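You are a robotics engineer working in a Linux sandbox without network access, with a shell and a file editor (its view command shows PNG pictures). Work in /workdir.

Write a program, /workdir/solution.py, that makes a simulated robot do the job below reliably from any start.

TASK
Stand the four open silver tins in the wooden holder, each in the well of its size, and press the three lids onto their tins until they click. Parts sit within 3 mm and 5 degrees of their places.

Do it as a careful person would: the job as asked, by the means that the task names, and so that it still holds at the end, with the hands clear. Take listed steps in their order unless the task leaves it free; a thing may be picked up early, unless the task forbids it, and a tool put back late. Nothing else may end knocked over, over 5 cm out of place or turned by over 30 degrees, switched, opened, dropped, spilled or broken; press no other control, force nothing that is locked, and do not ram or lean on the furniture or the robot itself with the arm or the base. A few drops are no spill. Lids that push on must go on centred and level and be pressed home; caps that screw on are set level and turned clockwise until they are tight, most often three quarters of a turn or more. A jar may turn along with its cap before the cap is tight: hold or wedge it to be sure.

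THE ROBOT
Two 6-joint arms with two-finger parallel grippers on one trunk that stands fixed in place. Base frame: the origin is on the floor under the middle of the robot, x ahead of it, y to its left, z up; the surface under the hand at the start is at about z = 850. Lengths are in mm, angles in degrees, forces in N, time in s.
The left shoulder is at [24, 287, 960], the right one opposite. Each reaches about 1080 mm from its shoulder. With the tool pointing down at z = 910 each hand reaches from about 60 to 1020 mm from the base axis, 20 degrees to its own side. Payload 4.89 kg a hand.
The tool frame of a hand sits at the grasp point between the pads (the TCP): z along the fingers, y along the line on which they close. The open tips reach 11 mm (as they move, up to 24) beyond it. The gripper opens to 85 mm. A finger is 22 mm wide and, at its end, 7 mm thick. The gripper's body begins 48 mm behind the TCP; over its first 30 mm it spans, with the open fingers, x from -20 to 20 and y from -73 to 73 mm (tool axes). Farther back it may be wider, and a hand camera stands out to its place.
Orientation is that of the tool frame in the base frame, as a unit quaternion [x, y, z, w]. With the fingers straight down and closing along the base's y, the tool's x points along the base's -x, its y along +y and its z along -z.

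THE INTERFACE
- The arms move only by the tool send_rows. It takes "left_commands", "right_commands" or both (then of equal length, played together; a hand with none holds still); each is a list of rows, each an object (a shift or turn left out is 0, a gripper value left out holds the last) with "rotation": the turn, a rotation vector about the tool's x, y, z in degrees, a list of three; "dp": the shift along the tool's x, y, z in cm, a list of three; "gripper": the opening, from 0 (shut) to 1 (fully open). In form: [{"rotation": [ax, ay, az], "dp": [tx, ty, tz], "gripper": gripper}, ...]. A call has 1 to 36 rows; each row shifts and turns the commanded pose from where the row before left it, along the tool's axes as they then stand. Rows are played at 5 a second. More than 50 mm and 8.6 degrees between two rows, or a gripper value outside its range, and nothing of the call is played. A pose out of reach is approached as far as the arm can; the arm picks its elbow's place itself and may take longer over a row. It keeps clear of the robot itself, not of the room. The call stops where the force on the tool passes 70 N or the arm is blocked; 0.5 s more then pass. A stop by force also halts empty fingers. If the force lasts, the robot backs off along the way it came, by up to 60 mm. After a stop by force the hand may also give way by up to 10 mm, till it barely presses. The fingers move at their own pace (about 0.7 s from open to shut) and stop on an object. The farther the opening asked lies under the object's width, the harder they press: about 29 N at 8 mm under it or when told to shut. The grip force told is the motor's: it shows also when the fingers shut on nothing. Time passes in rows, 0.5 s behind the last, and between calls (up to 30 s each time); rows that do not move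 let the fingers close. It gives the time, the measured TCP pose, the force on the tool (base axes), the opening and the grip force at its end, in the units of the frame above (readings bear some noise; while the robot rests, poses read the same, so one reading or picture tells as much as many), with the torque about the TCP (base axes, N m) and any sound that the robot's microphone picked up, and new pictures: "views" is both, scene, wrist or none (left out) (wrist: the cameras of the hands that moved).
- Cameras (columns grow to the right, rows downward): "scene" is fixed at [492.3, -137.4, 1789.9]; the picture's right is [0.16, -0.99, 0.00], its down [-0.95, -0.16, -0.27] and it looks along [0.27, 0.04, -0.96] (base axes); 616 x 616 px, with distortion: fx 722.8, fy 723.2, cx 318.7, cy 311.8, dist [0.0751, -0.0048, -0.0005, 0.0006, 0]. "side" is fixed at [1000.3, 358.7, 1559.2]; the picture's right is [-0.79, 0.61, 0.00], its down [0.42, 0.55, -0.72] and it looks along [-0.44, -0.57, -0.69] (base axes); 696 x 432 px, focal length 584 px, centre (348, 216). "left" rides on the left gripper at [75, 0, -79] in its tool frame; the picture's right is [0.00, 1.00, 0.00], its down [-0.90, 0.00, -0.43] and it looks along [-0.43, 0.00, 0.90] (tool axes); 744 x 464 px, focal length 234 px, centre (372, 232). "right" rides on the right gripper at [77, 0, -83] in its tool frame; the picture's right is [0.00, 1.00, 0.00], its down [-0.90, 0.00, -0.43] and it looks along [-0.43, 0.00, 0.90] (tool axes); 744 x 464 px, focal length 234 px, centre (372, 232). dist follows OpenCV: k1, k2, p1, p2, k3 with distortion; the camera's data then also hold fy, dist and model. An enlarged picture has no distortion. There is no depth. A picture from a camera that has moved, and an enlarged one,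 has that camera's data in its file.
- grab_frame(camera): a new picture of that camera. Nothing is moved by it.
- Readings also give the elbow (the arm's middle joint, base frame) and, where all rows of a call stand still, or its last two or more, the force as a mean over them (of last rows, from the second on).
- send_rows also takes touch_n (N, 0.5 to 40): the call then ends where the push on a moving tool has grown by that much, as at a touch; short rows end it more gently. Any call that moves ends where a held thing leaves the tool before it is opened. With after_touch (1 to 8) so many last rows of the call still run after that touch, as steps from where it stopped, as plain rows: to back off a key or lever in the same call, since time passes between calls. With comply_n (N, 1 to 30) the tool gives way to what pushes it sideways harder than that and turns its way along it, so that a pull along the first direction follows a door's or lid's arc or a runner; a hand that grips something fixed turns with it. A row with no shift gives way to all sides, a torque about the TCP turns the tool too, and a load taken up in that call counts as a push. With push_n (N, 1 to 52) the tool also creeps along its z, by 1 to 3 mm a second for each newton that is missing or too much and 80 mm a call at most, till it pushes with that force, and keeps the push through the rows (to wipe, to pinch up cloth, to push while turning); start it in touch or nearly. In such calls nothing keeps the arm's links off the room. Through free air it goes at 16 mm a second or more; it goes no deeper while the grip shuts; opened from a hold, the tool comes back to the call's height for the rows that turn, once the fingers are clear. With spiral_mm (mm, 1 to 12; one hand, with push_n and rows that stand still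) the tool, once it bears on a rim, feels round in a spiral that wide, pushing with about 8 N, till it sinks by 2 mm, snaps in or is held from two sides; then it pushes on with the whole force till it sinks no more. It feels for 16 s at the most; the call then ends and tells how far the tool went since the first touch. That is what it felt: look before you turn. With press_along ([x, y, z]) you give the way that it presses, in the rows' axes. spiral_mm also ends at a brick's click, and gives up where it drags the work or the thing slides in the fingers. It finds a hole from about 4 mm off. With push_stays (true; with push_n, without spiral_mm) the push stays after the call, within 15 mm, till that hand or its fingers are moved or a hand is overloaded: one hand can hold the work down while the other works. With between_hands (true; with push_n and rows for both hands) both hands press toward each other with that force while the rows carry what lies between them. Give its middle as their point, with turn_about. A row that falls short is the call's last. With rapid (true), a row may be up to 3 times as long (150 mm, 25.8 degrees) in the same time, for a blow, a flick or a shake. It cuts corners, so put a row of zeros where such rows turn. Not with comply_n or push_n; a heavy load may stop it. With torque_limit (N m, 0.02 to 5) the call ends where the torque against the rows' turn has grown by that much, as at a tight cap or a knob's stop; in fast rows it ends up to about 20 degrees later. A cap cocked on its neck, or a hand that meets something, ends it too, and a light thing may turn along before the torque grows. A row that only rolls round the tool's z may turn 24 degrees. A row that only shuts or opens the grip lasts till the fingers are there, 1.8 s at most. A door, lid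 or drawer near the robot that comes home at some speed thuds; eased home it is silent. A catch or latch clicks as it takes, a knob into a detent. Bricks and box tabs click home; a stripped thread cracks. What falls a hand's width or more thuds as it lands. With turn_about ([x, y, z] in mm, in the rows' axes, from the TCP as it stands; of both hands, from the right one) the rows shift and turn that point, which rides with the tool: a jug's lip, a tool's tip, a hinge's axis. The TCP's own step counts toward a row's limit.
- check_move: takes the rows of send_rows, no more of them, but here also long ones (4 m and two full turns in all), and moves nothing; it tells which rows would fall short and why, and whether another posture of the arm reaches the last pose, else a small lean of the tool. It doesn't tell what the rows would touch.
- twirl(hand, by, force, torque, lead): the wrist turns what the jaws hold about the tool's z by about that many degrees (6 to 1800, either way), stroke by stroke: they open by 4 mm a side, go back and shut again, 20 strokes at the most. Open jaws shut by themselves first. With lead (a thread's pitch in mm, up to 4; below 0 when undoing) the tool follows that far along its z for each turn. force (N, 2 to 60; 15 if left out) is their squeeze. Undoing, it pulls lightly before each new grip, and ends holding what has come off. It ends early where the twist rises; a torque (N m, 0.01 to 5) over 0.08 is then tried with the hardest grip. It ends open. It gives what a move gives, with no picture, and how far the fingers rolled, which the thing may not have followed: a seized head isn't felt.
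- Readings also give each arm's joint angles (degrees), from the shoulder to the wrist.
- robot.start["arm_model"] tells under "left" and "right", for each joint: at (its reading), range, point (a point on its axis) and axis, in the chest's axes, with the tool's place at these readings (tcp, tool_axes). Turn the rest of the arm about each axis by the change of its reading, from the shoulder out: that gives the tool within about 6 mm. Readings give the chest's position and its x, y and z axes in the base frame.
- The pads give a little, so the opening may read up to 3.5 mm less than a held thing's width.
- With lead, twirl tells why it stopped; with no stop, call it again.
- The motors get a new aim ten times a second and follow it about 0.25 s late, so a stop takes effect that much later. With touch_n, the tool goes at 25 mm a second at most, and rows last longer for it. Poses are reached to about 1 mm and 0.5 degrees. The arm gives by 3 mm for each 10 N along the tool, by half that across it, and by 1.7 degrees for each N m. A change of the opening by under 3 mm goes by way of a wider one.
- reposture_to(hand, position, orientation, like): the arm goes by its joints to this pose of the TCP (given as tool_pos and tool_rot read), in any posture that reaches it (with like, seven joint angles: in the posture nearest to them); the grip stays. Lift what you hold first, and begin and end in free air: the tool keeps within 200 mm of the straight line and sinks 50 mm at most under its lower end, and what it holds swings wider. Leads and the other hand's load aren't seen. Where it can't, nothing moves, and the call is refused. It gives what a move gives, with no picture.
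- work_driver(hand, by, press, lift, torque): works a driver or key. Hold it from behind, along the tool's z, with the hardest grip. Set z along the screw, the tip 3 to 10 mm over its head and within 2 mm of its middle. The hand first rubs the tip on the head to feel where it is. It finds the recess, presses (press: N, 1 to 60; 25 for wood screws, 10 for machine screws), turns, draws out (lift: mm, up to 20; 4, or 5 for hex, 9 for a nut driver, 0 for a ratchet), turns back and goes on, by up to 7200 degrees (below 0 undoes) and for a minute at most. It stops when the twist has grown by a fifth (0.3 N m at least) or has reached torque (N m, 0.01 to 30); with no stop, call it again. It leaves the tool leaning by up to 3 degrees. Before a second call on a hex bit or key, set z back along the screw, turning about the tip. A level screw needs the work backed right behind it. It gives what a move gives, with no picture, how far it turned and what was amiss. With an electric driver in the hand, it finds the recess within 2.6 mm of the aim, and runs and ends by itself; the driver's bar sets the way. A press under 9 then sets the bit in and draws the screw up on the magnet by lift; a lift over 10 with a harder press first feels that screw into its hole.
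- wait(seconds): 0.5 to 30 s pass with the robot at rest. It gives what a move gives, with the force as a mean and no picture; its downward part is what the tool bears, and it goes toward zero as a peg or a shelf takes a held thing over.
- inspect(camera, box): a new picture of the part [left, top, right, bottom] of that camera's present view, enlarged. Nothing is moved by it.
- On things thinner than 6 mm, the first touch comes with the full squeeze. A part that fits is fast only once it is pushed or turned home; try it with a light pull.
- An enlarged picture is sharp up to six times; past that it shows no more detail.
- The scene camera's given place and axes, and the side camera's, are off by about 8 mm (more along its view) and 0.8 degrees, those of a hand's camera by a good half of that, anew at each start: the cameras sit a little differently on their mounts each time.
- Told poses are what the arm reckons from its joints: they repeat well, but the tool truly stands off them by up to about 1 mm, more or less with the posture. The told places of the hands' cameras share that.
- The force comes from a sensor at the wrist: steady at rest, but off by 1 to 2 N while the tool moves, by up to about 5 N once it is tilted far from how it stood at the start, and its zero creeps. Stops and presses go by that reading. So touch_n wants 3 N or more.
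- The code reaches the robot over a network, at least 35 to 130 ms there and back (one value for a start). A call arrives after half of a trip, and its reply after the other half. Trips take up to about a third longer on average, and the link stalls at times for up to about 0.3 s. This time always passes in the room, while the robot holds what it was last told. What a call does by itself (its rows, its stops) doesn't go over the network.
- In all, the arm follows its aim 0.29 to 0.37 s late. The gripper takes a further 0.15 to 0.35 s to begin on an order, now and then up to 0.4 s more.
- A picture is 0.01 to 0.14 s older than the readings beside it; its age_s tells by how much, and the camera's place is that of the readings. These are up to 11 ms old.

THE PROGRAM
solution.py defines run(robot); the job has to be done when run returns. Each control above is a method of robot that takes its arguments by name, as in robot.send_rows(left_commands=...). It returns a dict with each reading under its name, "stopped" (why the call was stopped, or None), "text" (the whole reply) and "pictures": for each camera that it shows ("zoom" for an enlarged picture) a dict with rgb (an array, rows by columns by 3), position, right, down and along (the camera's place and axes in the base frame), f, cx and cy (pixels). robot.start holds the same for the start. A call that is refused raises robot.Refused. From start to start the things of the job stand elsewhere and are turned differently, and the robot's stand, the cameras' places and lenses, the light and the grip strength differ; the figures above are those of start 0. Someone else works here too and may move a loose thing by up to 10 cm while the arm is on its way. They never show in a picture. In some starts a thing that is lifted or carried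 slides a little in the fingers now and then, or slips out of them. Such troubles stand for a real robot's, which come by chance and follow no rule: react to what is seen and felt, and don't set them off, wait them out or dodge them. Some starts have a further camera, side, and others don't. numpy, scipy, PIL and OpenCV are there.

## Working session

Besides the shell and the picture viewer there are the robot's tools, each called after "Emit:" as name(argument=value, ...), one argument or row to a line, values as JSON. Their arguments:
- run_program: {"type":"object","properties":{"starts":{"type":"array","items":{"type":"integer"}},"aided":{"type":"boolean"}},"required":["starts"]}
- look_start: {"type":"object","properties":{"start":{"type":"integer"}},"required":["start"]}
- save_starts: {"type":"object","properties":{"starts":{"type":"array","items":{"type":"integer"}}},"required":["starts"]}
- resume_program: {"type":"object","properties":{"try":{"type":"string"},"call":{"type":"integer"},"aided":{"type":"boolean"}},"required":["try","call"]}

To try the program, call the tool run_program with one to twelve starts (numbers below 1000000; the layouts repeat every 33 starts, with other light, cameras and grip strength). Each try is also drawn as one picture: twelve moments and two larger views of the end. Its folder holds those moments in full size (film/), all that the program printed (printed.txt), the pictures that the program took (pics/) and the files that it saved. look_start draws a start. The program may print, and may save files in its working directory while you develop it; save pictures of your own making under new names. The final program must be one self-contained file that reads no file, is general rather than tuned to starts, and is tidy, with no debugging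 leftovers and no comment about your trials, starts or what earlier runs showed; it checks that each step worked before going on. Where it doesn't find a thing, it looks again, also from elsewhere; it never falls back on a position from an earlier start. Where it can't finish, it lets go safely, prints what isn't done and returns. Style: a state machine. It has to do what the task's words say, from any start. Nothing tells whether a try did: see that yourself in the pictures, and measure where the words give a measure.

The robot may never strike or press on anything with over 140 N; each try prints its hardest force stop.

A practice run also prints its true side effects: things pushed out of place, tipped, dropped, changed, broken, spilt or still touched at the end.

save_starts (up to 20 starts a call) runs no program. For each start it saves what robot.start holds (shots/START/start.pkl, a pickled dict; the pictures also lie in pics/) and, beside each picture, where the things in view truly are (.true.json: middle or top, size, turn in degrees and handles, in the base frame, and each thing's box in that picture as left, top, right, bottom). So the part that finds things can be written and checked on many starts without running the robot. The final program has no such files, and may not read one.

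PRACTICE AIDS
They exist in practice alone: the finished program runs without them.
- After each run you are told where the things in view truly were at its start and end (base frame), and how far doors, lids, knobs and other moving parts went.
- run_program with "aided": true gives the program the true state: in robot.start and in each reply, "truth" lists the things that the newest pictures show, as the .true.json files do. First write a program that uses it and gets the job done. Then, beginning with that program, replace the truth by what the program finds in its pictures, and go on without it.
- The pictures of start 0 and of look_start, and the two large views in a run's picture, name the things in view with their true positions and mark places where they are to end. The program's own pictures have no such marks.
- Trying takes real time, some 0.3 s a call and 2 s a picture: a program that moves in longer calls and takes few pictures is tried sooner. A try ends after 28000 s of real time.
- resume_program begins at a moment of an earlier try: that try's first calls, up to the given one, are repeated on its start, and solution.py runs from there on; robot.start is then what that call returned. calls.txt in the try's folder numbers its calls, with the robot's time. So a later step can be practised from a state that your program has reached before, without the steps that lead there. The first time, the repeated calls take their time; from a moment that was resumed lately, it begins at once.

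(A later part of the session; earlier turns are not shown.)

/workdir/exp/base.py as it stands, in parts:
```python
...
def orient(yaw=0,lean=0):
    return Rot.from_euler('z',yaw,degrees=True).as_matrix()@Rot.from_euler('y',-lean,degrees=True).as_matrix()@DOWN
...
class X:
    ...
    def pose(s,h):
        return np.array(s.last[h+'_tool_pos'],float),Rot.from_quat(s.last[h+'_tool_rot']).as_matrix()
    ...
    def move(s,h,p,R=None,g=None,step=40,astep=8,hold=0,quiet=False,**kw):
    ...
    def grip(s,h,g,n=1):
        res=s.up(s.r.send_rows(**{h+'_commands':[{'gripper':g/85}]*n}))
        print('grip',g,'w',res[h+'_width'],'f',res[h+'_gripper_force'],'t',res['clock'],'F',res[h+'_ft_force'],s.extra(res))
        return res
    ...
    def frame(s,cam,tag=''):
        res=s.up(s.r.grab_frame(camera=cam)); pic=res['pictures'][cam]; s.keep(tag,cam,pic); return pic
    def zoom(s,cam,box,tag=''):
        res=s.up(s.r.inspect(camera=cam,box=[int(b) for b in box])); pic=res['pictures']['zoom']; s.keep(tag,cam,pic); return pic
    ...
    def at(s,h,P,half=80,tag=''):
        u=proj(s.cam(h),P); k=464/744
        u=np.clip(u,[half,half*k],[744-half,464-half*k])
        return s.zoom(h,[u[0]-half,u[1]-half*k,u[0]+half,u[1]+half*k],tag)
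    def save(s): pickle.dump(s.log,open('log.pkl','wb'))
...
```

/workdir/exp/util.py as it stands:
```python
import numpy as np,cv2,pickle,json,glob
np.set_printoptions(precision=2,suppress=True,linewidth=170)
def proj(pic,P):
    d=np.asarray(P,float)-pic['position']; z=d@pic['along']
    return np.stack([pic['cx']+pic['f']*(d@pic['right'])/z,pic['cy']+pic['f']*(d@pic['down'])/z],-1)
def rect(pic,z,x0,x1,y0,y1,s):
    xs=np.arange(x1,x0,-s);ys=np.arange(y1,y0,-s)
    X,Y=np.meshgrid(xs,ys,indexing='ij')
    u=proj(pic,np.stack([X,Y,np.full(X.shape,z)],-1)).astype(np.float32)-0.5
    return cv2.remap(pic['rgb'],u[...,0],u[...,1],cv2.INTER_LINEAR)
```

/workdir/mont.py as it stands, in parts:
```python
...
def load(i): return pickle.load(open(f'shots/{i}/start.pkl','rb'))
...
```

Emit:
run_program(
  starts=[29],
  aided=true,
)

```text
start 29: the program ran to its end; ended at 218 s after 124 calls; force stops 0; side effects: none; picture: runs/005_start29/film.png
truly, at the start (base frame, mm): tiny silver tin middle [667.0, -213.0, 873.0], turned -79.0 degrees; small silver tin middle [792.0, -142.0, 873.0], turned -153.0 degrees; silver disc tin middle [728.0, -145.0, 871.0], turned -127.0 degrees; large silver tin middle [818.0, -310.0, 874.0], turned -14.0 degrees; tiny silver lid middle [646.0, -38.0, 855.0], turned 143.0 degrees; small silver lid middle [640.0, 20.0, 855.0], turned -90.0 degrees; large silver lid middle [631.0, 82.0, 855.0], turned -91.0 degrees; pick-up magnet middle [640.0, 170.0, 872.0], turned -90.0 degrees; glass bowl middle [699.0, -384.0, 890.0], turned -90.0 degrees; kitchen scale tare button middle [664.0, 245.0, 869.0], slid to -0.0 (shut 0.0, open 2.0); small binder clip lever middle [702.0, -394.0, 879.0], turned to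 -0.0 degrees (shut 0.0, open 160.0); small binder clip jaw middle [698.0, -389.0, 874.0], turned to -0.0 degrees (shut 0.0, open 38.0); small binder clip middle [698.0, -389.0, 872.0], turned -109.0 degrees; small binder clip jaw middle [719.0, -398.0, 879.0], turned to -0.0 degrees (shut 0.0, open 38.0); kitchen scale middle [750.0, 300.0, 859.0], turned -90.0 degrees; plywood base board middle [819.0, -245.0, 856.0], turned -85.0 degrees
truly, at the end (base frame, mm): tiny silver tin middle [740.0, 82.0, 874.0], turned -80.0 degrees; small silver tin middle [740.0, 10.0, 874.0], turned -154.0 degrees; silver disc tin middle [811.0, 82.0, 873.0], turned -126.0 degrees; large silver tin middle [811.0, 10.0, 876.0], turned -13.0 degrees; tiny silver lid middle [740.0, 82.0, 881.0], turned 93.0 degrees; small silver lid middle [740.0, 10.0, 881.0], turned -139.0 degrees; large silver lid middle [811.0, 10.0, 884.0], turned -139.0 degrees; glass bowl middle [699.0, -384.0, 890.0], turned -90.0 degrees; small binder clip jaw middle [698.0, -389.0, 874.0], turned to -0.0 degrees (shut 0.0, open 38.0); small binder clip lever middle [702.0, -394.0, 879.0], turned to -0.0 degrees (shut 0.0, open 160.0); plywood base board middle [819.0, -245.0, 856.0], turned -85.0 degrees; small binder clip jaw middle [719.0, -398.0, 879.0], turned to -0.0 degrees (shut 0.0, open 38.0); small binder clip middle [719.0, -398.0, 877.0], turned 77.0 degrees; wooden disc holder middle [775.0, 45.0, 861.0], turned -90.0 degrees; pick-up magnet middle [640.0, 170.0, 872.0], turned -90.0 degrees; kitchen scale tare button middle [664.0, 245.0, 869.0], slid to -0.0 (shut 0.0, open 2.0)
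truly, parts that move: kitchen scale tare button slides from 0 (shut) to 2 (open) mm: -0 at the start, -0 to -0 on the way, -0 at the end; small binder clip lever turns from 0 (shut) to 160 (open) degrees: -0 at the start, -0 to -0 on the way, -0 at the end; small binder clip jaw turns from 0 (shut) to 38 (open) degrees: -0 at the start, -0 to -0 on the way, -0 at the end; small binder clip jaw turns from 0 (shut) to 38 (open) degrees: -0 at the start, -0 to -0 on the way, -0 at the end; bend of the ribbon cable turns from -80 (shut) to 80 (open) degrees: 0 at the start, 0 to 0 on the way, 0 at the end; blue binder clip jaw turns from 0 (shut) to 38 (open) degrees: -0 at the start, -0 to -0 on the way, -0 at the end; blue binder clip lever turns from 0 (shut) to 160 (open) degrees: -0 at the start, -0 to -0 on the way, -0 at the end; bend of the ribbon cable turns from -80 (shut) to 80 (open) degrees: 0 at the start, 0 to 0 on the way, 0 at the end
e tool got"]
   sunk -6.2999999999999545
push {'push_n': 10} [810.8   8.8 903. ] moved [-0.2 -0.2 -0.5] F [-1.0, -0.3, 11.2] T [-0.03, 0.01, 0.0] w 56.0 t 195.5 [] ['stopped', 'text', 'clock', 'truth', 'pictures']
push {'push_n': 20} [810.8   9.2 900. ] moved [ 0.   0.4 -3. ] F [0.2, -0.3, 17.3] T [-0.05, 0.0, -0.03] w 56.0 t 197.4 ['heard: snap'] ['stopped', 'text', 'clock', 'heard', 'truth', 'pictures']
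push {'push_n': 30} [810.6   9.2 892.3] moved [-0.2  0.  -7.7] F [-2.2, -1.6, 29.8] T [-0.04, 0.09, -0.02] w 56.3 t 199.4 [] ['stopped', 'text', 'clock', 'truth', 'pictures']
   sunk -17.5
grip 67.0 w 67.2 f 0.2 t 201.8 F [-0.4, -0.2, 0.9] []
move right [810.6   9.2 932.3] err [ -0.4  -0.1 -17.2] rot [-0.23 -0.04 -0.04] F [-0.8, -0.7, 0.3] w 67.2 t 203.1 []
{'name': 'large silver lid', 'centre': [811.0, 10.0, 884.0], 'size': [57.0, 57.0, 10.0], 'yaw': -139.0, 'tilt': 0, 'foot_top_z': [879.0, 889.0]} {'name': 'large silver tin', 'centre': [811.0, 10.0, 876.0], 'size': [54.0, 54.0, 24.0], 'yaw': -13.0, 'tilt': 0, 'foot_top_z': [863.0, 888.0]}
grip 0 w 0.0 f 19.0 t 205.1 F [-0.4, -0.3, 0.0] []
move right [811.   9. 907.] err [-0.6  0.   5.8] rot [-0.23 -0.04 -0.04] F [-0.6, 0.0, 1.4] w 0.0 t 206.5 ["stopped in row 4 (right hand): the force on the tool changed by as much as was asked; the commanded pose now lies on the row's line, as far along as the tool got"]
   top 888.6999999999999
push {'push_n': 15} [810.9   9.2 912.2] moved [-0.01  0.15 -0.61] F [-2.7, -1.1, 15.5] T [-0.06, 0.02, 0.0] w 0.0 t 208.5 [] ['stopped', 'text', 'clock', 'truth', 'pictures']
push {'push_n': 30} [810.8   9.1 911.8] moved [-0.1 -0.1 -0.4] F [-1.6, -1.4, 30.2] T [-0.11, 0.12, -0.02] w 0.0 t 210.4 [] ['stopped', 'text', 'clock', 'truth', 'pictures']
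push {'push_n': 45} [810.7   9.1 911.4] moved [-0.1  0.  -0.4] F [-3.7, -2.4, 46.2] T [-0.17, 0.21, -0.03] w 0.0 t 212.3 [] ['stopped', 'text', 'clock', 'truth', 'pictures']
move right [810.7   9.1 951.4] err [ -0.3  -0.1 -26.4] rot [-0.17 -0.38 -0.15] F [-0.2, -0.1, 0.1] w 0.0 t 213.6 []
grip 85 w 85.1 f 0.0 t 215.3 F [0.0, 0.1, 0.4] []
{'name': 'large silver lid', 'centre': [811.0, 10.0, 884.0], 'size': [57.0, 57.0, 10.0], 'yaw': -139.0, 'tilt': 0, 'foot_top_z': [879.0, 889.0]} {'name': 'large silver tin', 'centre': [811.0, 10.0, 876.0], 'size': [54.0, 54.0, 24.0], 'yaw': -13.0, 'tilt': 0, 'foot_top_z': [863.0, 888.0]}
move right [ 620. -200. 1000.] err [ -1.4  -0.8 -27.3] rot [-0.34 -0.34  0.  ] F [-0.2, 0.9, 0.6] w 85.1 t 217.7 []
```

```bash
cd /workdir; sed -e 's/stopped in row \([0-9]*\) (right hand): the force on the tool changed.*/TOUCH \1/' -e "s/\['stopped', 'text.*//" -e 's/ rot \[[^]]*\]//' -e "s/'size': \[[^]]*\], //g" runs/005_start29/printed.txt | head -135 | cut -c1-330
```

```text
move right [ 620. -200.  980.] err [-0.6 -0.2  0.1] F [0.1, 0.1, 0.2] w 85.1 t 1.9 []
== tiny silver tin
move right [ 667.   -213.    945.14] err [ 0.3  -0.4   0.06] F [0.0, -0.2, 0.2] w 40.9 t 3.7 []
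move right [ 667.   -213.    900.14] err [ 0.   -0.4   0.26] F [-0.2, 0.1, 0.4] w 40.9 t 6.6 []
grip 0 w 26.0 f 26.0 t 8.3 F [-0.4, 0.6, 0.5] []
move right [ 667.   -213.    940.14] err [-0.3  -0.4  -0.34] F [0.0, -0.1, 0.2] w 26.0 t 9.8 []
move right [739.    81.   914.14] err [-0.6  -0.1  -0.24] F [-0.3, 0.2, 0.2] w 26.0 t 14.2 []
move right [739.    81.   896.14] err [-0.7  -0.1   5.96] F [-0.7, -0.4, 1.1] w 26.0 t 17.6 ["TOUCH 14
   sunk -8.038461538461547
grip 37.0 w 37.2 f 0.0 t 19.4 F [-0.4, 0.0, 0.7] []
move right [739.   81.  947.1] err [-0.3 -0.1 -0.3] F [-0.1, -0.2, -0.2] w 37.2 t 20.7 []
{'name': 'tiny silver tin', 'centre': [738.0, 81.0, 874.0], 'yaw': -80.0, 'tilt': 0, 'foot_top_z': [863.0, 885.0]}
== small silver tin
move right [ 792.   -142.    944.54] err [-0.3   0.1  -0.04] F [-0.3, 0.1, 0.2] w 47.3 t 23.1 []
move right [ 792.   -142.    899.54] err [-0.2   0.4   0.56] F [-0.4, -0.2, 0.3] w 47.3 t 26.0 []
grip 0 w 32.8 f 25.8 t 27.7 F [-0.6, -0.5, 0.6] []
move right [ 792.   -142.    939.54] err [-0.7   0.4   0.36] F [-0.4, 0.0, 0.2] w 32.8 t 29.2 []
move right [740.5    9.   913.54] err [-0.8   0.6  -0.24] F [0.0, 0.4, 0.0] w 32.8 t 32.6 []
move right [740.5    9.   895.54] err [-0.9   0.7   6.16] F [-0.4, 0.1, 0.7] w 32.8 t 36.3 ["TOUCH 15
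   sunk -7.837499999999977
grip 43.0 w 42.8 f 0.1 t 37.8 F [-0.6, -0.1, 0.6] []
move right [740.5   9.  946.7] err [-0.9  0.6  0. ] F [-0.9, -0.1, -0.2] w 42.8 t 39.2 []
{'name': 'small silver tin', 'centre': [739.0, 10.0, 874.0], 'yaw': -152.0, 'tilt': 0, 'foot_top_z': [863.0, 885.0]}
== large silver tin
move right [ 818.   -310.    944.35] err [-0.4   0.2  -0.45] F [-0.1, 0.4, 0.0] w 68.0 t 42.2 []
move right [ 818.   -310.    899.35] err [-0.1   0.4   0.15] F [-0.2, 0.2, 0.2] w 68.0 t 45.1 []
grip 0 w 52.4 f 25.6 t 47.4 F [-0.1, 0.2, 0.4] []
move right [ 818.   -310.    939.35] err [-0.1   0.5  -0.15] F [-0.8, 0.1, -0.6] w 52.4 t 48.9 []
move right [811.    11.5  913.35] err [ 0.   -0.3  -0.35] F [0.0, 0.2, 0.5] w 52.4 t 53.4 []
move right [811.    11.5  895.35] err [ 0.1  -0.3  14.35] F [-0.2, 0.1, 0.9] w 52.4 t 55.5 ["TOUCH 7
   sunk 0.35000000000002274
push {'push_n': 10, 'spiral_mm': 4, 'press_along': [np.float64(0.0), np.float64(0.0), np.float64(0.9999999999999999)]} [810.6   8.7 900.9] moved [-0.4 -2.8 -8.8] F [0.2, 0.3, 1.5] T [-0.02, -0.02, 0.0] w 52.4 t 60.5 ['the right tool went since the first touch: [-0.2, -2.2, -8.5]', 'stopped in row 3 (right hand): it sank and bear
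   sunk -8.450000000000045
move right [810.6   8.7 900.9] err [ 0.  -0.1  0. ] F [-0.2, 0.2, 0.9] w 52.4 t 62.0 []
grip 64.0 w 64.1 f 0.1 t 63.3 F [-0.1, 0.1, 0.3] []
move right [810.6   8.7 945.9] err [ 0.4  0.2 -0.5] F [-0.3, -0.6, 0.4] w 64.1 t 64.6 []
{'name': 'large silver tin', 'centre': [810.0, 9.0, 876.0], 'yaw': -13.0, 'tilt': 0, 'foot_top_z': [863.0, 888.0]}
== silver disc tin
move right [ 726.14 -145.68  941.58] err [ 0.46  0.78 -0.48] F [0.2, 0.7, 0.1] w 54.0 t 66.8 []
move right [ 726.14 -145.68  896.58] err [ 0.56  0.78 -0.58] F [-0.3, 0.1, 0.7] w 54.0 t 69.7 []
grip 0 w 39.5 f 25.7 t 71.5 F [-0.3, 0.1, 0.7] []
move right [ 726.14 -145.68  936.58] err [ 0.46  0.78 -0.38] F [0.0, 0.4, -0.2] w 39.5 t 73.0 []
move right [809.14  80.32 910.58] err [ 0.76  0.18 -0.48] F [-0.4, 0.4, 0.4] w 39.5 t 78.8 []
move right [809.14  80.32 892.58] err [1.06 0.28 5.12] F [-0.4, 0.2, 0.9] w 39.5 t 82.7 ["TOUCH 16
   sunk -8.880413156746158
grip 50.0 w 50.1 f 0.0 t 84.2 F [-0.5, 0.1, 0.4] []
move right [809.14  80.32 942.7 ] err [ 1.06  0.38 -0.2 ] F [-0.4, -0.2, -0.5] w 50.1 t 85.5 []
{'name': 'silver disc tin', 'centre': [811.0, 82.0, 873.0], 'yaw': -126.0, 'tilt': 0, 'foot_top_z': [863.0, 882.0]}
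== tiny lid
move right [646.   -38.   875.88] err [ 0.7   1.1  -0.48] F [-0.2, -0.1, 0.4] w 42.0 t 91.8 []
grip 0 w 29.1 f 25.9 t 93.3 F [-0.3, 0.3, 0.4] []
move right [739.    81.   914.88] err [0.9  0.7  0.12] F [-0.5, 0.0, 0.7] w 29.1 t 99.1 []
move right [739.    81.   896.88] err [0.9  0.6  5.62] F [-0.1, 0.1, 2.0] w 29.1 t 103.1 ["TOUCH 17
   sunk -8.375
move right [739.   81.  901.5] err [0.9 0.6 0.9] F [0.0, 0.0, 2.8] w 29.1 t 104.5 []
move right [739.   81.  900.5] err [0.9 0.6 1.7] F [-0.2, 0.2, 4.8] w 29.1 t 105.8 []
move right [739.   81.  899.5] err [1.  0.7 2.6] F [0.0, -0.3, 6.6] w 29.1 t 107.1 []
move right [739.   81.  898.5] err [1.1 0.9 3.5] F [-0.3, -0.5, 8.2] w 29.1 t 108.4 []
move right [739.   81.  897.5] err [1.3 1.2 4.3] F [-0.7, -0.3, 9.6] w 29.1 t 109.7 []
move right [739.   81.  896.5] err [1.3 1.  4.3] F [0.8, 0.3, 8.9] w 29.1 t 111.3 ['heard: snap']
move right [739.   81.  895.5] err [1.2 1.  5.2] F [0.3, -0.6, 11.5] w 29.1 t 112.6 []
move right [739.   81.  894.5] err [1.5 1.1 6.1] F [-0.8, -1.2, 13.8] w 29.1 t 114.0 []
move right [739.   81.  893.5] err [1.5 1.2 7.1] F [0.3, -1.1, 15.1] w 29.1 t 115.2 []
move right [739.   81.  892.5] err [1.5 1.2 8.1] F [0.3, -1.0, 16.8] w 29.1 t 116.6 []
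move right [739.   81.  891.5] err [1.6 1.2 8.9] F [0.0, -1.2, 18.0] w 29.1 t 117.9 []
move right [739.   81.  890.5] err [1.7 1.3 9.8] F [-0.6, -1.4, 18.4] w 29.1 t 119.2 []
move right [739.   81.  889.5] err [ 1.8  1.2 10.5] F [-0.8, -1.5, 19.2] w 29.1 t 120.7 []
move right [739.   81.  888.5] err [ 2.1  1.1 10.2] F [-0.7, -1.5, 19.3] w 29.7 t 122.0 []
move right [741.1  82.1 899.7] err [ 0.8  0.1 -0.5] F [-1.8, -1.0, 1.4] w 29.7 t 123.1 []
   sunk -11.674999999999955
grip 40.0 w 40.3 f 0.1 t 124.6 F [-0.4, 0.2, 0.2] []
move right [741.1  82.1 939.7] err [ 0.7  0.3 -0.1] F [-0.2, 0.4, 0.0] w 40.3 t 126.0 []
{'name': 'tiny silver lid', 'centre': [740.0, 82.0, 881.0], 'yaw': 93.0, 'tilt': 0, 'foot_top_z': [876.0, 886.0]} {'name': 'tiny silver tin', 'centre': [740.0, 82.0, 874.0], 'yaw': -80.0, 'tilt': 0, 'foot_top_z': [863.0, 885.0]}
grip 0 w 0.0 f 17.9 t 127.8 F [-0.3, 0.5, 0.1] []
move right [739.  81. 904.] err [1.7 1.8 5.7] F [0.2, -0.6, 1.1] w 0.0 t 131.9 ["TOUCH 18
   top 885.6
push {'push_n': 15} [741.   82.7 909. ] moved [ 1.66  1.52 -0.83] F [-3.0, -2.1, 16.3] T [-0.08, 0.03, 0.0] w 0.0 t 133.9 [] 
push {'push_n': 30} [741.1  82.6 908.7] moved [ 0.1 -0.1 -0.3] F [-4.7, -3.2, 30.1] T [-0.16, 0.14, -0.03] w 0.0 t 135.8 [] 
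push {'push_n': 45} [741.   82.4 908.2] moved [-0.1 -0.2 -0.5] F [-4.8, -3.8, 46.4] T [-0.21, 0.16, -0.03] w 0.0 t 137.7 [] 
move right [741.   82.4 948.2] err [ -0.6  -0.1 -25.5] F [-0.4, -0.1, -0.3] w 0.0 t 139.0 []
grip 85 w 85.1 f 0.1 t 140.9 F [-0.6, -0.3, 0.1] []
{'name': 'tiny silver lid', 'centre': [740.0, 82.0, 881.0], 'yaw': 93.0, 'tilt': 0, 'foot_top_z': [876.0, 886.0]} {'name': 'tiny silver tin', 'centre': [740.0, 82.0, 874.0], 'yaw': -80.0, 'tilt': 0, 'foot_top_z': [863.0, 885.0]}
== small lid
move right [640.   20.  875.2] err [-0.4  0.  -3.5] F [0.0, 0.2, 1.1] w 48.4 t 146.3 ["TOUCH 11
grip 0 w 36.1 f 25.9 t 148.0 F [-1.0, -0.4, 4.7] []
move right [739.    9.  914.2] err [-1.  -0.2 -0.6] F [-0.5, -0.4, 0.4] w 36.1 t 153.7 []
move right [739.    9.  896.2] err [-0.5  0.  11.5] F [-0.2, 0.0, 1.3] w 36.1 t 156.3 ["TOUCH 10
   sunk -2.5
push {'push_n': 25, 'spiral_mm': 3} [740.    9.7 895.5] moved [  1.    0.7 -12.2] F [-0.8, -0.1, 1.3] T [-0.03, -0.03, 0.0] w 36.1 t 159.6 ['the right tool went since the first touch: [1.0, 0.5, -11.1]', 'heard: snap', 'stopped in row 3 (right hand): it sank and bears again, or is held from two sides; the commanded pose is now t
   sunk -14.700000000000045
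grip 46.0 w 45.9 f 0.0 t 161.1 F [-0.2, -0.1, 0.6] []
move right [740.    9.7 935.5] err [ 0.2  0.2 -0.3] F [-0.6, 0.0, 0.4] w 45.9 t 162.4 []
{'name': 'small silver lid', 'centre': [740.0, 10.0, 881.0], 'yaw': -139.0, 'tilt': 0, 'foot_top_z': [876.0, 886.0]} {'name': 'small silver tin', 'centre': [740.0, 10.0, 874.0], 'yaw': -154.0, 'tilt': 0, 'foot_top_z': [863.0, 885.0]}
grip 0 w 0.0 f 19.7 t 164.4 F [-0.5, 0.1, -0.2] []
move right [739.   9. 904.] err [0.3 0.4 5.6] F [-0.4, -0.3, 1.3] w 0.0 t 168.1 ["TOUCH 15
   top 885.5
push {'push_n': 15} [739.6   9.5 909.1] moved [ 0.42  0.38 -0.51] F [-2.5, -1.2, 14.4] T [-0.13, 0.07, 0.0] w 0.0 t 170.0 [] 
push {'push_n': 30} [739.6   9.4 908.7] moved [ 0.  -0.1 -0.4] F [-3.8, -2.7, 28.7] T [-0.13, 0.14, -0.02] w 0.0 t 171.9 [] 
push {'push_n': 45} [739.8   9.5 908.5] moved [ 0.2  0.1 -0.2] F [-6.5, -4.2, 45.1] T [-0.19, 0.24, -0.03] w 0.0 t 173.8 [] 
move right [739.8   9.5 948.5] err [ -0.5  -0.2 -25.4] F [0.1, 0.2, -0.4] w 0.0 t 175.1 []
grip 85 w 85.1 f 0.1 t 177.0 F [-0.2, 0.0, 0.2] []
{'name': 'small silver lid', 'centre': [740.0, 10.0, 881.0], 'yaw': -139.0, 'tilt': 0, 'foot_top_z': [876.0, 886.0]} {'name': 'small silver tin', 'centre': [740.0, 10.0, 874.0], 'yaw': -154.0, 'tilt': 0, 'foot_top_z': [863.0, 885.0]}
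== large lid
move right [631.   82.  871.8] err [-0.5 -0.2 -5. ] F [0.0, -0.3, 1.8] w 69.2 t 182.5 ["TOUCH 11
grip 0 w 56.3 f 25.2 t 184.4 F [-0.4, -0.7, 6.2] []
move right [811.    9.  913.8] err [-0.6 -0.3 -0.2] F [-0.2, 0.0, 0.3] w 56.0 t 190.1 []
move right [811.    9.  895.8] err [-0.2 -0.3  7.7] F [-0.1, 0.3, 1.5] w 56.0 t 193.6 ["TOUCH 14
   sunk -6.2999999999999545
push {'push_n': 10} [810.8   8.8 903. ] moved [-0.2 -0.2 -0.5] F [-1.0, -0.3, 11.2] T [-0.03, 0.01, 0.0] w 56.0 t 195.5 [] 
push {'push_n': 20} [810.8   9.2 900. ] moved [ 0.   0.4 -3. ] F [0.2, -0.3, 17.3] T [-0.05, 0.0, -0.03] w 56.0 t 197.4 ['heard: snap'] 
push {'push_n': 30} [810.6   9.2 892.3] moved [-0.2  0.  -7.7] F [-2.2, -1.6, 29.8] T [-0.04, 0.09, -0.02] w 56.3 t 199.4 [] 
   sunk -17.5
grip 67.0 w 67.2 f 0.2 t 201.8 F [-0.4, -0.2, 0.9] []
move right [810.6   9.2 932.3] err [ -0.4  -0.1 -17.2] F [-0.8, -0.7, 0.3] w 67.2 t 203.1 []
{'name': 'large silver lid', 'centre': [811.0, 10.0, 884.0], 'yaw': -139.0, 'tilt': 0, 'foot_top_z': [879.0, 889.0]} {'name': 'large silver tin', 'centre': [811.0, 10.0, 876.0], 'yaw': -13.0, 'tilt': 0, 'foot_top_z': [863.0, 888.0]}
grip 0 w 0.0 f 19.0 t 205.1 F [-0.4, -0.3, 0.0] []
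move right [811.   9. 907.] err [-0.6  0.   5.8] F [-0.6, 0.0, 1.4] w 0.0 t 206.5 ["TOUCH 4
   top 888.6999999999999
push {'push_n': 15} [810.9   9.2 912.2] moved [-0.01  0.15 -0.61] F [-2.7, -1.1, 15.5] T [-0.06, 0.02, 0.0] w 0.0 t 208.5 [] 
push {'push_n': 30} [810.8   9.1 911.8] moved [-0.1 -0.1 -0.4] F [-1.6, -1.4, 30.2] T [-0.11, 0.12, -0.02] w 0.0 t 210.4 [] 
push {'push_n': 45} [810.7   9.1 911.4] moved [-0.1  0.  -0.4] F [-3.7, -2.4, 46.2] T [-0.17, 0.21, -0.03] w 0.0 t 212.3 [] 
move right [810.7   9.1 951.4] err [ -0.3  -0.1 -26.4] F [-0.2, -0.1, 0.1] w 0.0 t 213.6 []
grip 85 w 85.1 f 0.0 t 215.3 F [0.0, 0.1, 0.4] []
{'name': 'large silver lid', 'centre': [811.0, 10.0, 884.0], 'yaw': -139.0, 'tilt': 0, 'foot_top_z': [879.0, 889.0]} {'name': 'large silver tin', 'centre': [811.0, 10.0, 876.0], 'yaw': -13.0, 'tilt': 0, 'foot_top_z': [863.0, 888.0]}
move right [ 620. -200. 1000.] err [ -1.4  -0.8 -27.3] F [-0.2, 0.9, 0.6] w 85.1 t 217.7 []
```

```bash
cd /workdir; grep -h "sank" runs/005_start29/printed.txt | cut -c200-700; python3 - <<'E'
import sys; sys.path.insert(0,'exp')
from util import *
L=pickle.load(open('runs/005_start29/log.pkl','rb'))
D={l['tag']:l['pic']['rgb'] for l in L}
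ks=['tiny silver tin held','large silver tin held','silver disc tin placed','tiny lid held','large lid held','small lid pressed']
ims=[cv2.resize(D[k],None,fx=.7,fy=.7,interpolation=cv2.INTER_AREA) for k in ks]
cv2.imwrite('pics/a.png',np.vstack([np.hstack(ims[:3]),np.hstack(ims[3:])])[...,::-1])
E
```

```text
0] w 52.4 t 60.5 ['the right tool went since the first touch: [-0.2, -2.2, -8.5]', 'stopped in row 3 (right hand): it sank and bears again, or is held from two sides; the commanded pose is now the measured one'] ['stopped', 'text', 'clock', 'the right tool went since the first touch', 'stopped in row 3 (right hand)', 'truth', 'pictures']
1]', 'heard: snap', 'stopped in row 3 (right hand): it sank and bears again, or is held from two sides; the commanded pose is now the measured one'] ['stopped', 'text', 'clock', 'the right tool went since the first touch', 'heard', 'stopped in row 3 (right hand)', 'truth', 'pictures']
```

View /workdir/pics/a.png

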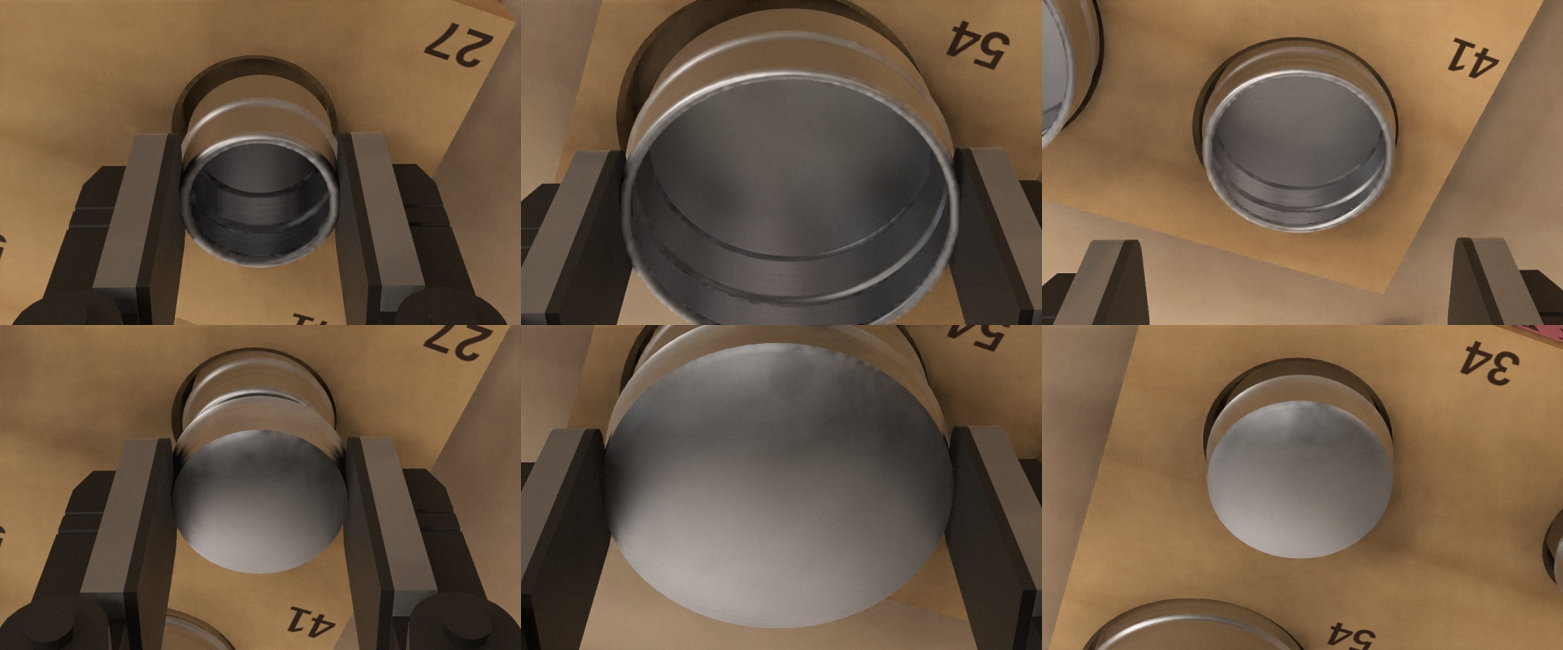

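```bash
cd /workdir; cat > exp/e3.py <<'E'
def need(h,P,emin=18):
    base={'left':420,'right':-420}[h]
    L=np.sqrt(425**2+392**2+2*425*392*np.cos(np.radians(emin)))
    r=np.sqrt((P[0]-60)**2+(P[1]-base)**2-127**2)
    az=np.degrees(np.arctan2(P[1]-base,P[0]-60))+np.sign(base)*np.degrees(np.arctan2(127,r))
    for t in range(0,50):
        a=np.radians(t)
        if np.hypot(r-100*np.cos(a)-242*np.sin(a),P[2]-100*np.sin(a)+242*np.cos(a)-960)<=L: return t,az
    return 99,az
def run(robot):
    x=X(robot)
    try: main(x)
    finally: x.save()
def main(x):
    T=dict(x.truth)
    for h,sg in (('right',-1),('left',1)):
        x.move(h,[520,sg*250,1080],orient(),hold=2,quiet=True)
    for h,sg in (('right',-1),('left',1)):
        x.move(h,[560,sg*200,1000],orient(),hold=2,quiet=True)
        for g in (85,42,8):
            x.grip(h,g,3); x.at(h,[0,0,0]@x.pose(h)[1].T+x.pose(h)[0]+[0,0,-8],{85:150,42:100,8:62}[g],f'finger{g}')
        for k,(px,py) in enumerate([(760,sg*150-20),(760,sg*70-20)]):
            x.move(h,[px,py,1100],orient(0,8),g=85,hold=2,quiet=True)
            x.zoom(h,[372-200,30,372+200,280],f'survey{k}')
            if k==0: x.frame(h,'surveyfull')
        T.update(x.truth)
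        # multi-view
        n='tiny silver lid' if h=='right' else 'large silver lid'
        c=np.array(T[n]['centre'])+[0,0,5]
        for yaw,lean,d in [(0,0,70),(75,0,70),(-75,0,70),(0,20,110),(0,-20,90),(0,0,150)]:
            R=orient(yaw,lean); P=c-R[:,2]*d
            x.move(h,P,R,hold=4,quiet=True); x.at(h,c,110,'ba')
        names=[k for k in T if 'silver' in k and ('tin' in k.split())==(h=='right')]
        H=np.array(T['pick-up magnet']['centre'])+[135,-125,0]
        pts=[(k,np.array(T[k]['centre'])) for k in names]
        pts+=[('holder',H)]
        for k,c in pts:
            c=np.array([c[0],c[1],T[k]['foot_top_z'][1] if k in T else 872])
            lean,az=need(h,c+[0,0,120])
            if lean>30: continue
            R=orient(az if lean else 0,lean)
            for d,half in ((135,190),(65,80 if k!='holder' else 170)):
                x.move(h,c-R[:,2]*d,R,hold=2,quiet=True); x.at(h,c,half,f'{k} {d}')
            x.move(h,c-R[:,2]*135,R,quiet=True)
        x.move(h,[520,sg*250,1080],orient(),quiet=True)
E
cat exp/base.py exp/e3.py > solution.py
```

```text
(no output)
```

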